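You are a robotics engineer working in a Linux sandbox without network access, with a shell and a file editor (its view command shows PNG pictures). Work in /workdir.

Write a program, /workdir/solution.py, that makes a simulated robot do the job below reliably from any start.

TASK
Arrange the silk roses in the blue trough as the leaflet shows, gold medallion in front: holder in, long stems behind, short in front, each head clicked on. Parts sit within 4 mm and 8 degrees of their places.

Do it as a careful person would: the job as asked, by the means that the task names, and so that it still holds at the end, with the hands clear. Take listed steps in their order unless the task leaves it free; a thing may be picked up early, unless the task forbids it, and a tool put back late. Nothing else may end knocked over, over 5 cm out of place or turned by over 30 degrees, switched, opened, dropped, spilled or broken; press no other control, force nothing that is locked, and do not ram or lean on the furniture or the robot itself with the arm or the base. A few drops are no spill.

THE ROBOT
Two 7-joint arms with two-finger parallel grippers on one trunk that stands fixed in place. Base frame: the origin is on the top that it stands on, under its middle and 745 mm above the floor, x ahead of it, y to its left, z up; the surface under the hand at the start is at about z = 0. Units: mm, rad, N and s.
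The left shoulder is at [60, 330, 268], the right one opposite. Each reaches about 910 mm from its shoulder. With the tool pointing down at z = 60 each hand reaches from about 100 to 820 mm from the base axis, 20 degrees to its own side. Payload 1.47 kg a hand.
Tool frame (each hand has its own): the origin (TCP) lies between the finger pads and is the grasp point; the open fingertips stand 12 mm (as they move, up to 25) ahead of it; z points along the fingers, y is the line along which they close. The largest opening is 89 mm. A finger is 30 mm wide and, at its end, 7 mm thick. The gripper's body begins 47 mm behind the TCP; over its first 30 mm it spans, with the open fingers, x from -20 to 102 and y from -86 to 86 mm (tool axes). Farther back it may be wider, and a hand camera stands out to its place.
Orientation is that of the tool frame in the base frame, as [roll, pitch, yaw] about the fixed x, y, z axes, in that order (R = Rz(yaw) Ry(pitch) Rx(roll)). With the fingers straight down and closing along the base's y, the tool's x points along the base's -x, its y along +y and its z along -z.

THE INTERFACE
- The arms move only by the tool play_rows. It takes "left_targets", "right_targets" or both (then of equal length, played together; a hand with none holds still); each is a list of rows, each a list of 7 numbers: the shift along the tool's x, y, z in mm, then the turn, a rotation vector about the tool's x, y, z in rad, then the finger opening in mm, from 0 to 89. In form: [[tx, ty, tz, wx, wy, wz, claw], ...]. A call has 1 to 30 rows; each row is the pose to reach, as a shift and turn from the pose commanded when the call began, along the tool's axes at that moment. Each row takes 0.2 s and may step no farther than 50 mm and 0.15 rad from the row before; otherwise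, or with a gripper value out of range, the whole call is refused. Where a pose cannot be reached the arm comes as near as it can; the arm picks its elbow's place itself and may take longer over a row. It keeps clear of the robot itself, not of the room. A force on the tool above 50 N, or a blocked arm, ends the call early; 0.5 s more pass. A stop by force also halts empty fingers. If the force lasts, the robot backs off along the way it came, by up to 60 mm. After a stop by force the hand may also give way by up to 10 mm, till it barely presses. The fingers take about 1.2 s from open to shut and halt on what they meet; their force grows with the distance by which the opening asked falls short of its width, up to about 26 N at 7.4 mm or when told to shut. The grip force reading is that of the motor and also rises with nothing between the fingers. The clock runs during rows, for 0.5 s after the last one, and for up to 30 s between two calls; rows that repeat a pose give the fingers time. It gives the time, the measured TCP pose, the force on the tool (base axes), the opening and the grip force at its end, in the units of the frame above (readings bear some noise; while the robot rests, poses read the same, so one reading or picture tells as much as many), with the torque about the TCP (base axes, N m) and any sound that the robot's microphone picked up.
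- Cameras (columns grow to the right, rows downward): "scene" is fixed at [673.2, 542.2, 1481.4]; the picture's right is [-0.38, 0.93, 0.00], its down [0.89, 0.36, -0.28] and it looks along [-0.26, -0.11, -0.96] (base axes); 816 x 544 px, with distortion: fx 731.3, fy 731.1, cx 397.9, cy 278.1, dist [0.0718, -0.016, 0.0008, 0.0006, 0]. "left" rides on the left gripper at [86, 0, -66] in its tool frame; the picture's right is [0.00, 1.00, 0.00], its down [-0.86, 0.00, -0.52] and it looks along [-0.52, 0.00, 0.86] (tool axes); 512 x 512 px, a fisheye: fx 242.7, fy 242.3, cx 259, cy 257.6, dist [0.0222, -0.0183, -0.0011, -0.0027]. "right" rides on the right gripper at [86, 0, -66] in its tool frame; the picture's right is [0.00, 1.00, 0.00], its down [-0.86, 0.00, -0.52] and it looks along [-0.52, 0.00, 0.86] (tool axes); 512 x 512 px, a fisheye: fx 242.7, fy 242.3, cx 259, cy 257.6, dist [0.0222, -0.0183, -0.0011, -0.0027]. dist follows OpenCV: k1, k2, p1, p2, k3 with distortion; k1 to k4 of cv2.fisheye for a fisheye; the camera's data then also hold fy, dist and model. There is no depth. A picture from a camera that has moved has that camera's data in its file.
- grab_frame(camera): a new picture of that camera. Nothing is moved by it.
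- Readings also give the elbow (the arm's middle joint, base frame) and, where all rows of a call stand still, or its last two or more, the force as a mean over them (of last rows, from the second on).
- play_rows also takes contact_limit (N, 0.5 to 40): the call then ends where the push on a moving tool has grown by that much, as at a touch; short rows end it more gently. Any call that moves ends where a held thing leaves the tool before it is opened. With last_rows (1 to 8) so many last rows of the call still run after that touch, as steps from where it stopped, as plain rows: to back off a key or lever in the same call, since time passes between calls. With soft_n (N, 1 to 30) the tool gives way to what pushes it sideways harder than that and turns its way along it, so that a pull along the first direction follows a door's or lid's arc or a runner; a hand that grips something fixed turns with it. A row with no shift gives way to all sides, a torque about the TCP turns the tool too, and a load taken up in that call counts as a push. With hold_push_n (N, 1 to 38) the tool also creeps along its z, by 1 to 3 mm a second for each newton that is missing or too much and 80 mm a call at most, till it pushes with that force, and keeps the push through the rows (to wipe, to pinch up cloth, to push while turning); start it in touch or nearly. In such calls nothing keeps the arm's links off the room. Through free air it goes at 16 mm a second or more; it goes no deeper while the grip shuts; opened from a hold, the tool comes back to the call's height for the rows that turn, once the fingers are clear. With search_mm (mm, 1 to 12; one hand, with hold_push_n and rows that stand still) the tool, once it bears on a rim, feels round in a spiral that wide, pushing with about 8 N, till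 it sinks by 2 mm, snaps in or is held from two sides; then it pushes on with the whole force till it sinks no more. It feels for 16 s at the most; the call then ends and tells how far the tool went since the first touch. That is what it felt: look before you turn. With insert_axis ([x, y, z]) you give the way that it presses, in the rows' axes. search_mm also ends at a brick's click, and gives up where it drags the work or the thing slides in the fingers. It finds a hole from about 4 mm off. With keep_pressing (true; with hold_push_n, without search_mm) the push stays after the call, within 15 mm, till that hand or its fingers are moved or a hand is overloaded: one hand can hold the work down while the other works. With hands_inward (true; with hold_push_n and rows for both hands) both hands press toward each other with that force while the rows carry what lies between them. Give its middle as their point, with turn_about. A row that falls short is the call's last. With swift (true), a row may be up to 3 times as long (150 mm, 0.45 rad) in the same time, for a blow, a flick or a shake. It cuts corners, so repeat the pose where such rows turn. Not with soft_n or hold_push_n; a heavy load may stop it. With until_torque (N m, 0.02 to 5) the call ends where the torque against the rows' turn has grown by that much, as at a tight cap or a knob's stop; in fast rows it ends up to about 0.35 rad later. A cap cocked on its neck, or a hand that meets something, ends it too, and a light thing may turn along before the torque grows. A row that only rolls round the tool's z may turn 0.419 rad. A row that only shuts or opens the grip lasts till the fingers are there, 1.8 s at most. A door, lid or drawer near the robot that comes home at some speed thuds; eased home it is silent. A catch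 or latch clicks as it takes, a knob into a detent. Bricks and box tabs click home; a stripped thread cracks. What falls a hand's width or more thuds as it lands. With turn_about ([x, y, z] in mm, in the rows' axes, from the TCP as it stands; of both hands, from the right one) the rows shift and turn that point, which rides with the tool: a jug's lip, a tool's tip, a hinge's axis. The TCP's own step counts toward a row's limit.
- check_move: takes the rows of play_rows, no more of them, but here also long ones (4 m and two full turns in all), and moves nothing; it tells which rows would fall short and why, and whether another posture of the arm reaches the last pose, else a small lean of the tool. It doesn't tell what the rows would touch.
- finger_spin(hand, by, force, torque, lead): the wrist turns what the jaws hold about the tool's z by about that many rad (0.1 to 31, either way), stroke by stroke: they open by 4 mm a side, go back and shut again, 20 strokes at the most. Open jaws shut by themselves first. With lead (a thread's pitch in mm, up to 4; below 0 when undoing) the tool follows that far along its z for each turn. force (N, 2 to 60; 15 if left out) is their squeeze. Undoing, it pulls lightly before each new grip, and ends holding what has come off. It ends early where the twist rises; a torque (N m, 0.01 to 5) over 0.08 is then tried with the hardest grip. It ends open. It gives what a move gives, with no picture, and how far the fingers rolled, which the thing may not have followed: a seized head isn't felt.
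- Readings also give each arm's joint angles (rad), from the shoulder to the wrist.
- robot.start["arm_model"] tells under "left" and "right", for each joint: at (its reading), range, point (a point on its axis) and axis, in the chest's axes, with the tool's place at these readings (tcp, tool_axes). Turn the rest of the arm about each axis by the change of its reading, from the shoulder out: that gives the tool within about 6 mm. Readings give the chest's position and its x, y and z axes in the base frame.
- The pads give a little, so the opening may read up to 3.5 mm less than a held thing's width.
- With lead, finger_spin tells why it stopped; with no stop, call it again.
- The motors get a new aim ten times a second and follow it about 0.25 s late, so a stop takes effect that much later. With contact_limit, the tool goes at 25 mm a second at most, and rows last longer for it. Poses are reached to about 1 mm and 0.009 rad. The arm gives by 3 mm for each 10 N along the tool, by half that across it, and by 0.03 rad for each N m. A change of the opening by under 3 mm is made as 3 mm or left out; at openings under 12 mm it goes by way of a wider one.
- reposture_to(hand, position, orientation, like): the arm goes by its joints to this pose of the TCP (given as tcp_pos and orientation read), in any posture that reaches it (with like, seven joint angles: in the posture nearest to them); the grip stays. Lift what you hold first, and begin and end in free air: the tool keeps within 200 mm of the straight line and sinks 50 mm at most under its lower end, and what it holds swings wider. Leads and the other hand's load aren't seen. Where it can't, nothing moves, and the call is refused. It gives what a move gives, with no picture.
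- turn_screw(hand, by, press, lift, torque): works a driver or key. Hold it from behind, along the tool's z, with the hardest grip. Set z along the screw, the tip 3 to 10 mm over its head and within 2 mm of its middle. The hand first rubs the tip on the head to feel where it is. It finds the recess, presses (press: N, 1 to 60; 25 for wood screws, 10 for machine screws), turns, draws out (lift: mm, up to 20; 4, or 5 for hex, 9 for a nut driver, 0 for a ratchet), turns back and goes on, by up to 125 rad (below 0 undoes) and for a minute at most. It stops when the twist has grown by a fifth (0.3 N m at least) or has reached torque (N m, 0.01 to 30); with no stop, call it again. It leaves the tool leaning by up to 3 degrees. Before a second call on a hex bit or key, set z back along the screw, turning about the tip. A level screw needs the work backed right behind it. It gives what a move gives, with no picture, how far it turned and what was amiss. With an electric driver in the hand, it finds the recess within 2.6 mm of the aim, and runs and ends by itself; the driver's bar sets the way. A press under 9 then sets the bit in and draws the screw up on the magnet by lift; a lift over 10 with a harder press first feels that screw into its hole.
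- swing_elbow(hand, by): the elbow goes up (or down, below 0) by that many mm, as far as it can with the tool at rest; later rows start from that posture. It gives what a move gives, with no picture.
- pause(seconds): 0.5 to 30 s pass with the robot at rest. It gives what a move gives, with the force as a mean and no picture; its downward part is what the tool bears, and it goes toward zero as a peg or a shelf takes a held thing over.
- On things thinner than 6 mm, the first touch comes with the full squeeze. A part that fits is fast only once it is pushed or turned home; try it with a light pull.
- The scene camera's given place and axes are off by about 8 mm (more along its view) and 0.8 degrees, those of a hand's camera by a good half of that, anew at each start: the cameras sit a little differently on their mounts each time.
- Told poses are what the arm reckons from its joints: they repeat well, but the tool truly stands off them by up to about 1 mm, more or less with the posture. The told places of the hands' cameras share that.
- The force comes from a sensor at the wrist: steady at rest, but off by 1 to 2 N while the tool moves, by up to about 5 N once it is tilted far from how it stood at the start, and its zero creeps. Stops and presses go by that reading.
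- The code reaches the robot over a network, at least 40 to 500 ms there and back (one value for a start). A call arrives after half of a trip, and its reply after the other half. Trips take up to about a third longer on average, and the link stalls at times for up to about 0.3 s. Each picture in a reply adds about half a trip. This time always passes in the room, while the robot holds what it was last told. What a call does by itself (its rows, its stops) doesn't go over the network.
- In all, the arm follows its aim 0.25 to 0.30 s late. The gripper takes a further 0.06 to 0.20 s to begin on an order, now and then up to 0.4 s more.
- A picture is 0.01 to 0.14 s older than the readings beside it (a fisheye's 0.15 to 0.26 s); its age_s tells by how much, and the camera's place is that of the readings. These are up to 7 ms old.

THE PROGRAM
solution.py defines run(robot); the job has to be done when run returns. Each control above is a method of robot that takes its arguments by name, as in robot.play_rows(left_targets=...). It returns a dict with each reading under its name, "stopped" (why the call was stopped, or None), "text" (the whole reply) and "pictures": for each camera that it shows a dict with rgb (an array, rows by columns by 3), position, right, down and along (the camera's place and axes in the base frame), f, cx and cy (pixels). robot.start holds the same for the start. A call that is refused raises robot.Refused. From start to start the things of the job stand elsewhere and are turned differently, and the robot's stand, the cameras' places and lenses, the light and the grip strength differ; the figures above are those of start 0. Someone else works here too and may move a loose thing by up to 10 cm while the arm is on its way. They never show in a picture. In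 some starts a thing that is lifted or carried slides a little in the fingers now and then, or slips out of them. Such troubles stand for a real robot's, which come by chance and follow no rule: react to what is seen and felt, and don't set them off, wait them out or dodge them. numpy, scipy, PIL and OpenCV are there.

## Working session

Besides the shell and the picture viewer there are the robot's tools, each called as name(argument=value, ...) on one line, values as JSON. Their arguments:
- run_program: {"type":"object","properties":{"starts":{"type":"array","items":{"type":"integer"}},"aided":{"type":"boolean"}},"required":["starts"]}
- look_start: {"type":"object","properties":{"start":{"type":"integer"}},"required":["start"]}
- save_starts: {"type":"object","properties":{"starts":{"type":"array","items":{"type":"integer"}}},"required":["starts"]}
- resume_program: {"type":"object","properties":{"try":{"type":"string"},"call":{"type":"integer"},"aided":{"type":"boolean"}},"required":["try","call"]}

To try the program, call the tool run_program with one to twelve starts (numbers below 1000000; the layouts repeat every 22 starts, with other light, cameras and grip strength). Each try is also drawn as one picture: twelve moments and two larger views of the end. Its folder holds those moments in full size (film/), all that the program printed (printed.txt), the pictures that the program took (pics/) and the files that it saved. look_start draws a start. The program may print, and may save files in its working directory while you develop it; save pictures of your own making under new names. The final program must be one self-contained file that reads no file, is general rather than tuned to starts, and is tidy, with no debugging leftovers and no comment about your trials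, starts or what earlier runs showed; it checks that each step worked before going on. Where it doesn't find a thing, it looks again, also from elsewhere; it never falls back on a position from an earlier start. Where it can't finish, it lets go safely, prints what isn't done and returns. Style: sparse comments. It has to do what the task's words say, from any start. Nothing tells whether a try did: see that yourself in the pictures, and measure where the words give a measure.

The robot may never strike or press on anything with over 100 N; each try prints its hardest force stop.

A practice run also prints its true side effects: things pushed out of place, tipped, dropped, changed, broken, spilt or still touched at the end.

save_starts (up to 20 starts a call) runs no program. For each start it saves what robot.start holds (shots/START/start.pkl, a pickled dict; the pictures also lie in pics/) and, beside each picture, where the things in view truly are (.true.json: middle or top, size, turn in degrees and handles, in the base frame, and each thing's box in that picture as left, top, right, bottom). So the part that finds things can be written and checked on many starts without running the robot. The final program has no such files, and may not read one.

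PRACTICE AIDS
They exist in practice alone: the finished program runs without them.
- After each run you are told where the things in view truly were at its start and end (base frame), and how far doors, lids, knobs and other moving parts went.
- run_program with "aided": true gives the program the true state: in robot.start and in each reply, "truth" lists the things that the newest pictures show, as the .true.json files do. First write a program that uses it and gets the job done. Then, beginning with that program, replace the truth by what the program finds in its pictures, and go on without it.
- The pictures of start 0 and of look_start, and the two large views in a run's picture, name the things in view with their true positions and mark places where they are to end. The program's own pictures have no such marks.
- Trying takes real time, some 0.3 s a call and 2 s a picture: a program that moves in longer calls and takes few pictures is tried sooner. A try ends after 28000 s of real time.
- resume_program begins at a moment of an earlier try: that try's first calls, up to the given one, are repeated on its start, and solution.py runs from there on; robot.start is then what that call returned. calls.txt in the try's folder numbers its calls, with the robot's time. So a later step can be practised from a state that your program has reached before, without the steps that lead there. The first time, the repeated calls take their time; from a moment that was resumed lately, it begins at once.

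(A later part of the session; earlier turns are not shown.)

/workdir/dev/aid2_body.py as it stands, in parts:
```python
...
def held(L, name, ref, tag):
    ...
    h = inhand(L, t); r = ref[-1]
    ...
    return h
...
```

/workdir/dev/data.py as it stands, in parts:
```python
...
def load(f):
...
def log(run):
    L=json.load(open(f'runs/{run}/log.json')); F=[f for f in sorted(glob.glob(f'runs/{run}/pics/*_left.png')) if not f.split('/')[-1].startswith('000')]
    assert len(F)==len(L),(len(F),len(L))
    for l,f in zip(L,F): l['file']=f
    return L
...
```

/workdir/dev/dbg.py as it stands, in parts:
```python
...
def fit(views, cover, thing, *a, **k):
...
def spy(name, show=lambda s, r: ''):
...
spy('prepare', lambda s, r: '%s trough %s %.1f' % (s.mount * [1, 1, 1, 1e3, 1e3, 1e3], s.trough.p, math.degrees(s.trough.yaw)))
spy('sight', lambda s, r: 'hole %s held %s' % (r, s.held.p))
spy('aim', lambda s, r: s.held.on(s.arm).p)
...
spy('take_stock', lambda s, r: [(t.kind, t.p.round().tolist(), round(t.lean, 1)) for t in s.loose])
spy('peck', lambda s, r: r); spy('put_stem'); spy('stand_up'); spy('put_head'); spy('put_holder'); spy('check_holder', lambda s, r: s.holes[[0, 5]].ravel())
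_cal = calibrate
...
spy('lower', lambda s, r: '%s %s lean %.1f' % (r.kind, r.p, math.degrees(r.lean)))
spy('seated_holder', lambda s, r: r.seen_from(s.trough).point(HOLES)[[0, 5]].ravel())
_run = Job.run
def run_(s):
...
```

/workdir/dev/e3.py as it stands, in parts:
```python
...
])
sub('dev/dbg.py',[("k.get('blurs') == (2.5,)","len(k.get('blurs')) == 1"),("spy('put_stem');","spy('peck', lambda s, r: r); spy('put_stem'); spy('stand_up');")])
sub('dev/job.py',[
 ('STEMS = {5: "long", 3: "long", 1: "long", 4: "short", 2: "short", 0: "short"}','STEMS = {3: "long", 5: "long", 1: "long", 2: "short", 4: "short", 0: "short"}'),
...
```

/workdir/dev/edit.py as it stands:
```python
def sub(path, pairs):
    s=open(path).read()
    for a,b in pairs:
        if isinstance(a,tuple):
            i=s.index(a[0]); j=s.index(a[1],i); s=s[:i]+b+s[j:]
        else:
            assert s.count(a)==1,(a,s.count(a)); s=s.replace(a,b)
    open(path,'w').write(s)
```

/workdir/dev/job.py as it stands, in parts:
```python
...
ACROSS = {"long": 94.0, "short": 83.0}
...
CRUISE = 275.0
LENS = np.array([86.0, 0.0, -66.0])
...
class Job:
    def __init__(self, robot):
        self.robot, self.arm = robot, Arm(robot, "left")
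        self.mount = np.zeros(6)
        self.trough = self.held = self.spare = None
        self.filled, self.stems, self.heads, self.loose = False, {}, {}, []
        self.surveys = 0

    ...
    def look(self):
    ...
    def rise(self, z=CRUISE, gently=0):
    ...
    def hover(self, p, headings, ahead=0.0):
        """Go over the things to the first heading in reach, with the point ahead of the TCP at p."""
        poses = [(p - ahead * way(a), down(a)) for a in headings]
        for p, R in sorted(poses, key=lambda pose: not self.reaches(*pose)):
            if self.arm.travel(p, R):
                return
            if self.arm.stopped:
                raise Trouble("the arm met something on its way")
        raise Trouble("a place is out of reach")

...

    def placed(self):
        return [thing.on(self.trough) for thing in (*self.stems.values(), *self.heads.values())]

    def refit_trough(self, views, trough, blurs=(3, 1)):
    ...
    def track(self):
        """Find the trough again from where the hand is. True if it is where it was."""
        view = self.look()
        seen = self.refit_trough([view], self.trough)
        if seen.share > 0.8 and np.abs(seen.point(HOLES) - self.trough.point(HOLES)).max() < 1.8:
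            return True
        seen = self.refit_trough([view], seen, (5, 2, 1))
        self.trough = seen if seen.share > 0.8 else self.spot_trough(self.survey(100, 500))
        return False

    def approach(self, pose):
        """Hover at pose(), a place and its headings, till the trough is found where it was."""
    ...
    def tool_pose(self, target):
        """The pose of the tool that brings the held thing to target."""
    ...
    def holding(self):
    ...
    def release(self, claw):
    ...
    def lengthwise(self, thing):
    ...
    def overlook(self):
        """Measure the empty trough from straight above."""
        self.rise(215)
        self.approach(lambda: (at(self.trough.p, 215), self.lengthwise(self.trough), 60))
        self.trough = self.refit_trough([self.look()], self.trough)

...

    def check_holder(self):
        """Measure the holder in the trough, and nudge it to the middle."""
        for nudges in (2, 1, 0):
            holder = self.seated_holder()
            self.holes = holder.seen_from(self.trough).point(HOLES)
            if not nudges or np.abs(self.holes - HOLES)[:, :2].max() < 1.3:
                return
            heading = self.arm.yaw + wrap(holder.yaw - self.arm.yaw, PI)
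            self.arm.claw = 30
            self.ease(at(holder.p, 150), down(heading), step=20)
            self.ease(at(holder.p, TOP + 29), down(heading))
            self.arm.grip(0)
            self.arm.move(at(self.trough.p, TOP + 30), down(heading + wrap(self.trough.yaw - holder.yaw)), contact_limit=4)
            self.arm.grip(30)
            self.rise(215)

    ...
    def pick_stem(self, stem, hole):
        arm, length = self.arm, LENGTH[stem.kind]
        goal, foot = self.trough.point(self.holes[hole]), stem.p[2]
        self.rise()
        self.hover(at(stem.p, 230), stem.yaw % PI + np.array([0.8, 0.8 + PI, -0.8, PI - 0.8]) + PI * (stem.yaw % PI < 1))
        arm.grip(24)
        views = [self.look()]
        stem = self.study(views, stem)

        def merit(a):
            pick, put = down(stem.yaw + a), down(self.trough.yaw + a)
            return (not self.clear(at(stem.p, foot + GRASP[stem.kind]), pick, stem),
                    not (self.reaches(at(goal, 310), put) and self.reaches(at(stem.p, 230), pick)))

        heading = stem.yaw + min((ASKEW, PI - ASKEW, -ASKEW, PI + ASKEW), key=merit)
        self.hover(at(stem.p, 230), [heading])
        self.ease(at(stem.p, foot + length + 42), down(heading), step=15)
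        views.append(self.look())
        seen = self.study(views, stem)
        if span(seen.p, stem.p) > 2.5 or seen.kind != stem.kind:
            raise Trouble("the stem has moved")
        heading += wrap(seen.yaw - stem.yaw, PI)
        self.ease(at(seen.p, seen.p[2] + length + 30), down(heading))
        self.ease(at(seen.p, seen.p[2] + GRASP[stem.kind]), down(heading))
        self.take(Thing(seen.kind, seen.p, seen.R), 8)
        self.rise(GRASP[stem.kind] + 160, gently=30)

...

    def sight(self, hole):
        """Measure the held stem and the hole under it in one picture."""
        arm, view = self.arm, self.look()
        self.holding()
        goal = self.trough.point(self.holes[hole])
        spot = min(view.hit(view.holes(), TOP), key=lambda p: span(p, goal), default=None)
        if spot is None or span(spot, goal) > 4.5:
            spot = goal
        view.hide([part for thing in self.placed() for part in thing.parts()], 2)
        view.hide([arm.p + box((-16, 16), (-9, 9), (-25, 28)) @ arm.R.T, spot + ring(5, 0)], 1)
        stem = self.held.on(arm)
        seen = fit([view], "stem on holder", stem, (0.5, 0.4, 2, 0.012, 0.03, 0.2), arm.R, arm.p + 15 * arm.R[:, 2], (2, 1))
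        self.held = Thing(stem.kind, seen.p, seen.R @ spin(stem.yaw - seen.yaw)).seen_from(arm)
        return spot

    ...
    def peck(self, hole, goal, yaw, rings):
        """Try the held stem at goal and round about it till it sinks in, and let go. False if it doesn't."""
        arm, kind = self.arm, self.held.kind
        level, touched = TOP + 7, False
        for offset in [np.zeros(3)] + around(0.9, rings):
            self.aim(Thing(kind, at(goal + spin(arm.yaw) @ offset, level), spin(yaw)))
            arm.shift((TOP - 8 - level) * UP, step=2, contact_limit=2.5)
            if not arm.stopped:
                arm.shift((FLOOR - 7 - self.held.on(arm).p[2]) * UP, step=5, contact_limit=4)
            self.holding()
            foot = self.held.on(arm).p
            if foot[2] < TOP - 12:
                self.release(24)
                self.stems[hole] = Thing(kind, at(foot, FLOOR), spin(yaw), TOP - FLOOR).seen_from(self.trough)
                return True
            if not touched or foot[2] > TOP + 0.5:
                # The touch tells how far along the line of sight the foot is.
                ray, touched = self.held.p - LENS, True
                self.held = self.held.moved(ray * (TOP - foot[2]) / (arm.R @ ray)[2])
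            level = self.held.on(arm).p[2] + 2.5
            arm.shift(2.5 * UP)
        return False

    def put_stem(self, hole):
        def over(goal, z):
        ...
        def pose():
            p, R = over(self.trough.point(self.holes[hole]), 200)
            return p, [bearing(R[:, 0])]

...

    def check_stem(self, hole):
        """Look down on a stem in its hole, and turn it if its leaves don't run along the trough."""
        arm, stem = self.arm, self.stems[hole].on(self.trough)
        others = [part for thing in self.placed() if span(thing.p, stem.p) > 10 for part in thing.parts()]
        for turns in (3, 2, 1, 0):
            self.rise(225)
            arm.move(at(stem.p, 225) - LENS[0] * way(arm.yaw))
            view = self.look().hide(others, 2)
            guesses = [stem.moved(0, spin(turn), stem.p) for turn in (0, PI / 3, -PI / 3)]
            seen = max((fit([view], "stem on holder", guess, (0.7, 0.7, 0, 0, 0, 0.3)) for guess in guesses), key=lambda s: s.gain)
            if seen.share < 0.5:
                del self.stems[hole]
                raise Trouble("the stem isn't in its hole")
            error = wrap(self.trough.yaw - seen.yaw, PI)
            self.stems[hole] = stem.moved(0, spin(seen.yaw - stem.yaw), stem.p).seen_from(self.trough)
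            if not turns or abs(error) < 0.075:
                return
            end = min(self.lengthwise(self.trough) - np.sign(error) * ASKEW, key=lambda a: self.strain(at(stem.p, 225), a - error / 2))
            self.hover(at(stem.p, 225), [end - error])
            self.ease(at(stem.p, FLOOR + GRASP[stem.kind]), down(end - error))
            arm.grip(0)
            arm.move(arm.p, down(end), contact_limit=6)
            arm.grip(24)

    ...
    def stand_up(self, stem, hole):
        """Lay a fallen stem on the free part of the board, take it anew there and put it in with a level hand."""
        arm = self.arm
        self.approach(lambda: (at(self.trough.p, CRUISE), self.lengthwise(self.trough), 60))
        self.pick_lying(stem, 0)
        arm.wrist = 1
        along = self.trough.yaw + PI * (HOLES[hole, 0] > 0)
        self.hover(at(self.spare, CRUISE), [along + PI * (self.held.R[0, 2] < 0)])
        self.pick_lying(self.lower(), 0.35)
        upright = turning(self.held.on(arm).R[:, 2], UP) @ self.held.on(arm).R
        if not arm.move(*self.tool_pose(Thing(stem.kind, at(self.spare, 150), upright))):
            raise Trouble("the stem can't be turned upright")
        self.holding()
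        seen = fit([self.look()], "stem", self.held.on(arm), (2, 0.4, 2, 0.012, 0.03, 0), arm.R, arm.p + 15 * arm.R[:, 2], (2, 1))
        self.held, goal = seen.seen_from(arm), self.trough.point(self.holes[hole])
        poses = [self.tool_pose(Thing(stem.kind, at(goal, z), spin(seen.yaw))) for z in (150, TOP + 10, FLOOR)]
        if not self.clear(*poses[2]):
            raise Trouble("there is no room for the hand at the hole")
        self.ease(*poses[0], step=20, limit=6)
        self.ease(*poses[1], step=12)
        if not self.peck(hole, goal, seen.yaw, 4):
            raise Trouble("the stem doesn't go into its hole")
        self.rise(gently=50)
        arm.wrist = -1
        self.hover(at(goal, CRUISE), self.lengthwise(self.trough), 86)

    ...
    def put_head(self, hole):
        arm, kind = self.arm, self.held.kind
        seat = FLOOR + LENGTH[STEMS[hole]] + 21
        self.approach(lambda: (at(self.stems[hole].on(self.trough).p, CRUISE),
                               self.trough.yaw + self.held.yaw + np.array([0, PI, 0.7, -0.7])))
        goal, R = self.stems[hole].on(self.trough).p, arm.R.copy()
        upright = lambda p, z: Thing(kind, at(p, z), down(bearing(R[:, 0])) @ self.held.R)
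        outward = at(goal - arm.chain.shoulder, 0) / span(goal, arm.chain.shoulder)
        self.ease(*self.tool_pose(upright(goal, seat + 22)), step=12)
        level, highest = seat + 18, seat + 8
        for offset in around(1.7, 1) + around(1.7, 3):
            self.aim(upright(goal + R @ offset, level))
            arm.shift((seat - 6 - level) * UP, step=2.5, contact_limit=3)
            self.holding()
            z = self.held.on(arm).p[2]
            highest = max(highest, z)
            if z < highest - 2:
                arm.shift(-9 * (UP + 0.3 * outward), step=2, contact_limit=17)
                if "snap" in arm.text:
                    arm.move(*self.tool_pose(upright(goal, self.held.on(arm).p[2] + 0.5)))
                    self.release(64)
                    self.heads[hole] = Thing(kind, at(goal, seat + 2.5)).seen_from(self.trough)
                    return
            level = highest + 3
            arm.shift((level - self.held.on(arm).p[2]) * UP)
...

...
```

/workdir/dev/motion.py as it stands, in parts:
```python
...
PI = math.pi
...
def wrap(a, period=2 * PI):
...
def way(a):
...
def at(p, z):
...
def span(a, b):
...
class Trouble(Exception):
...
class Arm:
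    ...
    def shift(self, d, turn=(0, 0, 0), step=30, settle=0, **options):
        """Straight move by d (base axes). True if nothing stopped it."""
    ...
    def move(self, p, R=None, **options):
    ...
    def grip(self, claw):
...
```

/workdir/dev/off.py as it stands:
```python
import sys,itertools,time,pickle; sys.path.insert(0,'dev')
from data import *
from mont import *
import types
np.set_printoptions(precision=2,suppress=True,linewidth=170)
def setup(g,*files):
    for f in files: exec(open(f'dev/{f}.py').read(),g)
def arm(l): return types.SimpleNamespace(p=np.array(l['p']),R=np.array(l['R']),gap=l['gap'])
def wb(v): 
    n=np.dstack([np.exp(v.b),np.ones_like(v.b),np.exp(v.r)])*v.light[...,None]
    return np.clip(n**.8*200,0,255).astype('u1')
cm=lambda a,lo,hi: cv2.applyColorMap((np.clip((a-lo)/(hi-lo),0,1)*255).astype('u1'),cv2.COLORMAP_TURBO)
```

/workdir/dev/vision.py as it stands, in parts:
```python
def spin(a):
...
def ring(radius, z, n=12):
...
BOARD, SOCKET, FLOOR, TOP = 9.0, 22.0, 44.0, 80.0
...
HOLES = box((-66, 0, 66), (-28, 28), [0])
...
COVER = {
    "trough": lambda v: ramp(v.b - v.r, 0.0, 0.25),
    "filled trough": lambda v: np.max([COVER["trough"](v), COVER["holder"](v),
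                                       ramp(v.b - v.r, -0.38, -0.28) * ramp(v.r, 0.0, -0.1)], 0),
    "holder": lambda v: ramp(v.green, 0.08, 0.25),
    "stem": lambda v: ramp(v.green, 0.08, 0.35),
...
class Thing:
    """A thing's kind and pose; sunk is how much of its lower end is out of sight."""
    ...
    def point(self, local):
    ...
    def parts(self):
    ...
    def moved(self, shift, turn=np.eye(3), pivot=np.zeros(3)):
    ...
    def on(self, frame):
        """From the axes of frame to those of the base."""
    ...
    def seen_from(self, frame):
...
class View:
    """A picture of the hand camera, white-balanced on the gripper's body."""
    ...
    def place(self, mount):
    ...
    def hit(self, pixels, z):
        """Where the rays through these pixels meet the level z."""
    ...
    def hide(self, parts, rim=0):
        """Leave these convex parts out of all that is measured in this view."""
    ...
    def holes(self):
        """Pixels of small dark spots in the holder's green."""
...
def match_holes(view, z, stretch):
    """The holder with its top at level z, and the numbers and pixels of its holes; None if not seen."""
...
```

View /workdir/v/a.png

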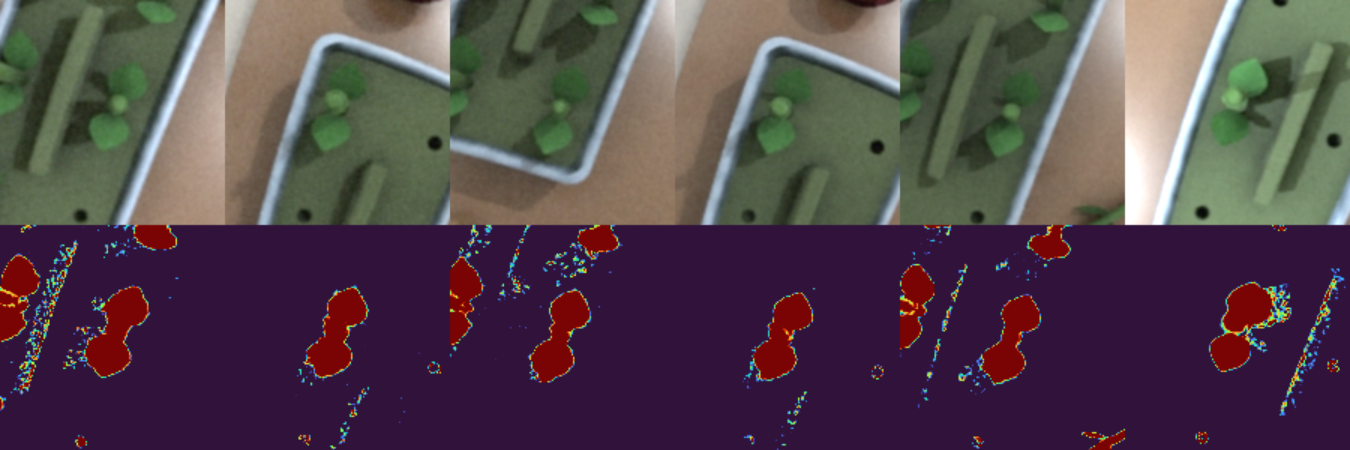

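```bash
cd /workdir && cat > dev/w16.py <<'E'
from off import *
setup(globals(),'motion','vision')
ims=[]
for run,t0 in (('027_start124',156.0),('027_start124',1929.6),('027_start126',224.3),('027_start126',279.4),('027_start148',191.9),('027_start148',234.6)):
    l=min(log(run),key=lambda l:abs(l['t']-t0)); v=View(load(l['file']),arm(l),np.array(l['mount']))
    c=np.s_[50:200,180:330]; print(np.median(np.r_[v.green[(abs(v.green - 0.33) < 0.15) & v.open], 0.33]))
    ims.append(np.vstack([wb(v)[c],cm(COVER['stem on holder'](v),0,1)[c],cm(v.green,0,0.8)[c]]))
cv2.imwrite('v/a.png',cv2.resize(np.hstack(ims),None,fx=1.5,fy=1.5))
E
python dev/w16.py; grep -h "check_stem" runs/027_start126/dbg.txt | head -12 | cut -c1-100
```

```text
0.28285465
0.21010098
0.2960192
0.306367
0.31903875
0.30495
 211.3 look 34 check_stem<plant [301.3 230.5 224.6] 1.92 23.8
 224.3 look 35 check_stem<plant [300.4 230.7 224.8] 1.92 23.8
 279.4 look 41 check_stem<plant [300.1 295.6 224.8] 1.92 23.8
 348.2 look 47 check_stem<plant [300.6 163.2 223.9] 1.92 23.8
 397.4 look 53 check_stem<plant [356.8 229.8 224.3] 1.92 23.8
 444.6 look 59 check_stem<plant [355.8 295.2 224.5] 1.92 23.8
1944.8 look 102 check_stem<plant [326.7 160.2 224.3] 1.57 23.8
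1965.8 look 103 check_stem<plant [354.9 326.3 224.5] -1.92 23.8
```

View /workdir/v/a.png

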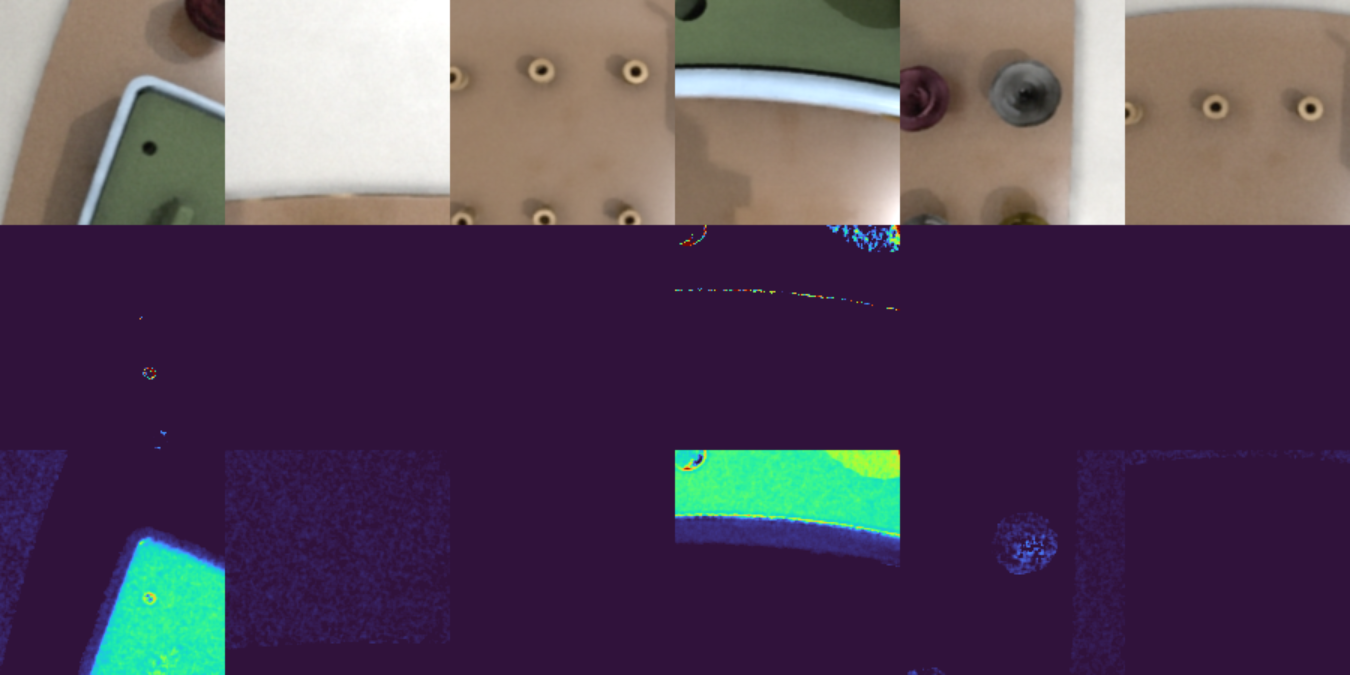

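```bash
cd /workdir && sed -i "s|sorted(glob.glob(f'runs/{run}/pics/\*_left.png'))|sorted(glob.glob(f'runs/{run}/pics/*_left.png'),key=lambda f:int(f.split('/')[-1].split('_')[0]))|" dev/data.py && R=$(ls runs | grep "^02[57]"); python dev/w13.py $R; python dev/w15.py $R | tail -2; python dev/w14.py $R | tail -2
```

```text
short 40 mean [-0.44  0.32  0.33 -0.36  0.96] std [0.87 1.1  0.81 0.95 0.02] max [2.26 2.53 2.24 3.57 0.99] minshare 0.8912241458892822
long 39 mean [-1.    0.61  0.38  0.27  0.9 ] std [1.46 1.06 0.94 0.67 0.03] max [4.74 2.72 2.45 1.79 0.96] minshare 0.8136860132217407
long 42 mean [ 0.08  0.28 -0.3  -0.   -0.98  0.97] std [1.31 0.79 0.91 0.78 0.93 0.03] max [3.22 2.15 2.41 2.48 4.25 1.  ] minshare 0.8705094456672668
short 39 mean [ 0.14  0.31 -0.55 -0.08 -0.88  0.99] std [0.86 0.94 0.91 0.92 0.85 0.01] max [2.01 1.98 2.64 2.7  3.32 1.  ] minshare 0.940886914730072
True 76 mean [ 0.58  0.69 -0.02  0.98] std [1.04 1.06 0.28 0.01] max [2.68 2.89 0.79 0.99] minshare 0.9646528363227844
False 79 mean [ 0.08  0.53 -0.09  0.98] std [1.18 1.11 0.38 0.01] max [2.98 2.66 1.03 0.99] minshare 0.9328543543815613
```

```bash
cd /workdir && cat > dev/e4.py <<'E'
import sys; sys.path.insert(0,'dev')
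from edit import sub
sub('dev/dbg.py',[("; spy('check_holder', lambda s, r: s.holes[[0, 5]].ravel())",""),("spy('seated_holder', lambda s, r: r.seen_from(s.trough).point(HOLES)[[0, 5]].ravel())\n",""),
  ("spy('sight', lambda s, r: 'hole %s held %s' % (r, s.held.p))","spy('sight', lambda s, r: 'hole %s held %s' % (r, s.held.p)); spy('spot_hole', lambda s, r: r)")])
sub('dev/job.py',[
 (('    def check_holder(','    # Stems'),'''    def check_holder(self):
        self.arm.grip(89)
        for turn in (0, 1, -1):
            self.approach(lambda: (at(self.trough.p, 215), self.lengthwise(self.trough) + turn, 40))
            match = match_holes(self.view, TOP, 0.025)
            if match and span(match[0].p, self.trough.p) < 6:
                return
        raise Trouble("the holder doesn't sit in the trough")

'''),
 ('''        view = self.look()
        seen = self.refit_trough([view], self.trough)''','''        self.view = self.look()
        seen = self.refit_trough([self.view], self.trough)'''),
 ('seen = self.refit_trough([view], seen, (5, 2, 1))','seen = self.refit_trough([self.view], seen, (5, 2, 1))'),
 ('self.trough = self.refit_trough([self.look()], self.trough)','self.trough = self.refit_trough([self.view], self.trough)'),
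 ('self.trough = self.held = self.spare = None','self.trough = self.holder = self.held = self.spare = self.view = None'),
 ('''        goal, foot = self.trough.point(self.holes[hole]), stem.p[2]''','''        goal, foot = self.place(hole), stem.p[2]'''),
 ('''    def placed(self):''','''    def place(self, hole):
        return at(self.trough.point(HOLES[hole]), TOP)

    def placed(self):'''),
 (('    def sight(','        view.hide([part for thing in self.placed()'),'''    def spot_hole(self, view, hole):
        spots = [spot for spot in view.hit(view.holes(), TOP) if span(spot, self.place(hole)) < 7]
        return spots[0] if spots else self.place(hole)

    def sight(self, hole):
        """Measure the held stem and the hole under it in one picture."""
        arm, view = self.arm, self.look()
        self.holding()
        spot = self.spot_hole(view, hole)
'''),
 ('''                self.release(24)
                self.stems[hole] = Thing(kind, at(foot, FLOOR), spin(yaw), TOP - FLOOR).seen_from(self.trough)
''','''                # The holder has some play in the trough; the stem draws it to the middle.
                arm.shift(self.place(hole) - goal, contact_limit=5)
                self.release(24)
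                self.stems[hole] = Thing(kind, at(self.place(hole), FLOOR), spin(yaw), TOP - FLOOR).seen_from(self.trough)
'''),
 ('p, R = over(self.trough.point(self.holes[hole]), 200)','p, R = over(self.place(hole), 200)'),
 ('''        goal = self.trough.point(self.holes[hole])
        for rings''','''        goal = self.spot_hole(self.view, hole)
        for rings'''),
 ('''        self.approach(lambda: (at(self.trough.p, CRUISE), self.lengthwise(self.trough), 60))
''','''        self.approach(lambda: (at(self.place(hole), 225), self.lengthwise(self.trough), 86))
        goal = self.spot_hole(self.view, hole)
'''),
 (('        seen = fit([self.look()], "stem", self.held.on(arm), (2, 0.4','        poses = ['),'''        held = self.held.on(arm)
        view = self.look().hide([held.point(np.vstack([ring(9, 25), ring(9, 135)]))])
        seen = fit([view], "stem", held, (0, 0, 0, 0, 0.05, 0), arm.R, held.point([0, 0, ACROSS[stem.kind]]), (2, 1))
        self.held = seen.seen_from(arm)
'''),
 ('''        goal, R = self.stems[hole].on(self.trough).p, arm.R.copy()
''','''        goal, R = self.measure(self.view, hole, 0).p, arm.R.copy()
'''),
 ('arm.move(*self.tool_pose(upright(goal, self.held.on(arm).p[2] + 0.5)))','arm.move(*self.tool_pose(upright(self.place(hole), self.held.on(arm).p[2] + 0.5)), contact_limit=8)'),
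 ('Thing(kind, at(goal, seat + 2.5))','Thing(kind, at(self.place(hole), seat + 2.5))'),
 (('    def check_stem(','            if not turns or'),'''    def measure(self, view, hole, *turns):
        """The stem in a hole as a view shows it, tried with these turns."""
        stem = self.stems[hole].on(self.trough)
        things = [thing for thing in self.placed() if span(thing.p, stem.p) > 10] + ([self.held.on(self.arm)] if self.held else [])
        view.hide([part for thing in things for part in thing.parts()], 2)
        seen = max((fit([view], "stem on holder", stem.moved(0, spin(turn), stem.p), (2, 2, 0, 0, 0, 0.3)) for turn in turns),
                   key=lambda seen: seen.gain)
        if seen.share < 0.5 or span(seen.p, stem.p) > 9:
            raise Trouble("the stem isn't in its hole")
        return seen

    def check_stem(self, hole):
        """Look down on a stem in its hole, and turn it if its leaves don't run along the trough."""
        arm = self.arm
        for turns in (3, 2, 1, 0):
            self.rise(225)
            arm.move(at(self.place(hole), 225) - LENS[0] * way(arm.yaw))
            stem = self.measure(self.look(), hole, 0, PI / 3, -PI / 3)
            self.stems[hole] = stem.seen_from(self.trough)
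            error = wrap(self.trough.yaw - stem.yaw, PI)
'''),
])
E
python dev/e4.py; grep -n "self.holes\|del self.stems" dev/job.py; sed -n '/def plant/,/def take_stock/p' dev/job.py
```

```text
    def plant(self, hole):
        stem = self.choose(STEMS[hole])
        if stem.lean > 0.2:
            self.stand_up(stem, hole)
        else:
            self.pick_stem(stem, hole)
            self.put_stem(hole)
        self.check_stem(hole)

    def take_stock(self):
```

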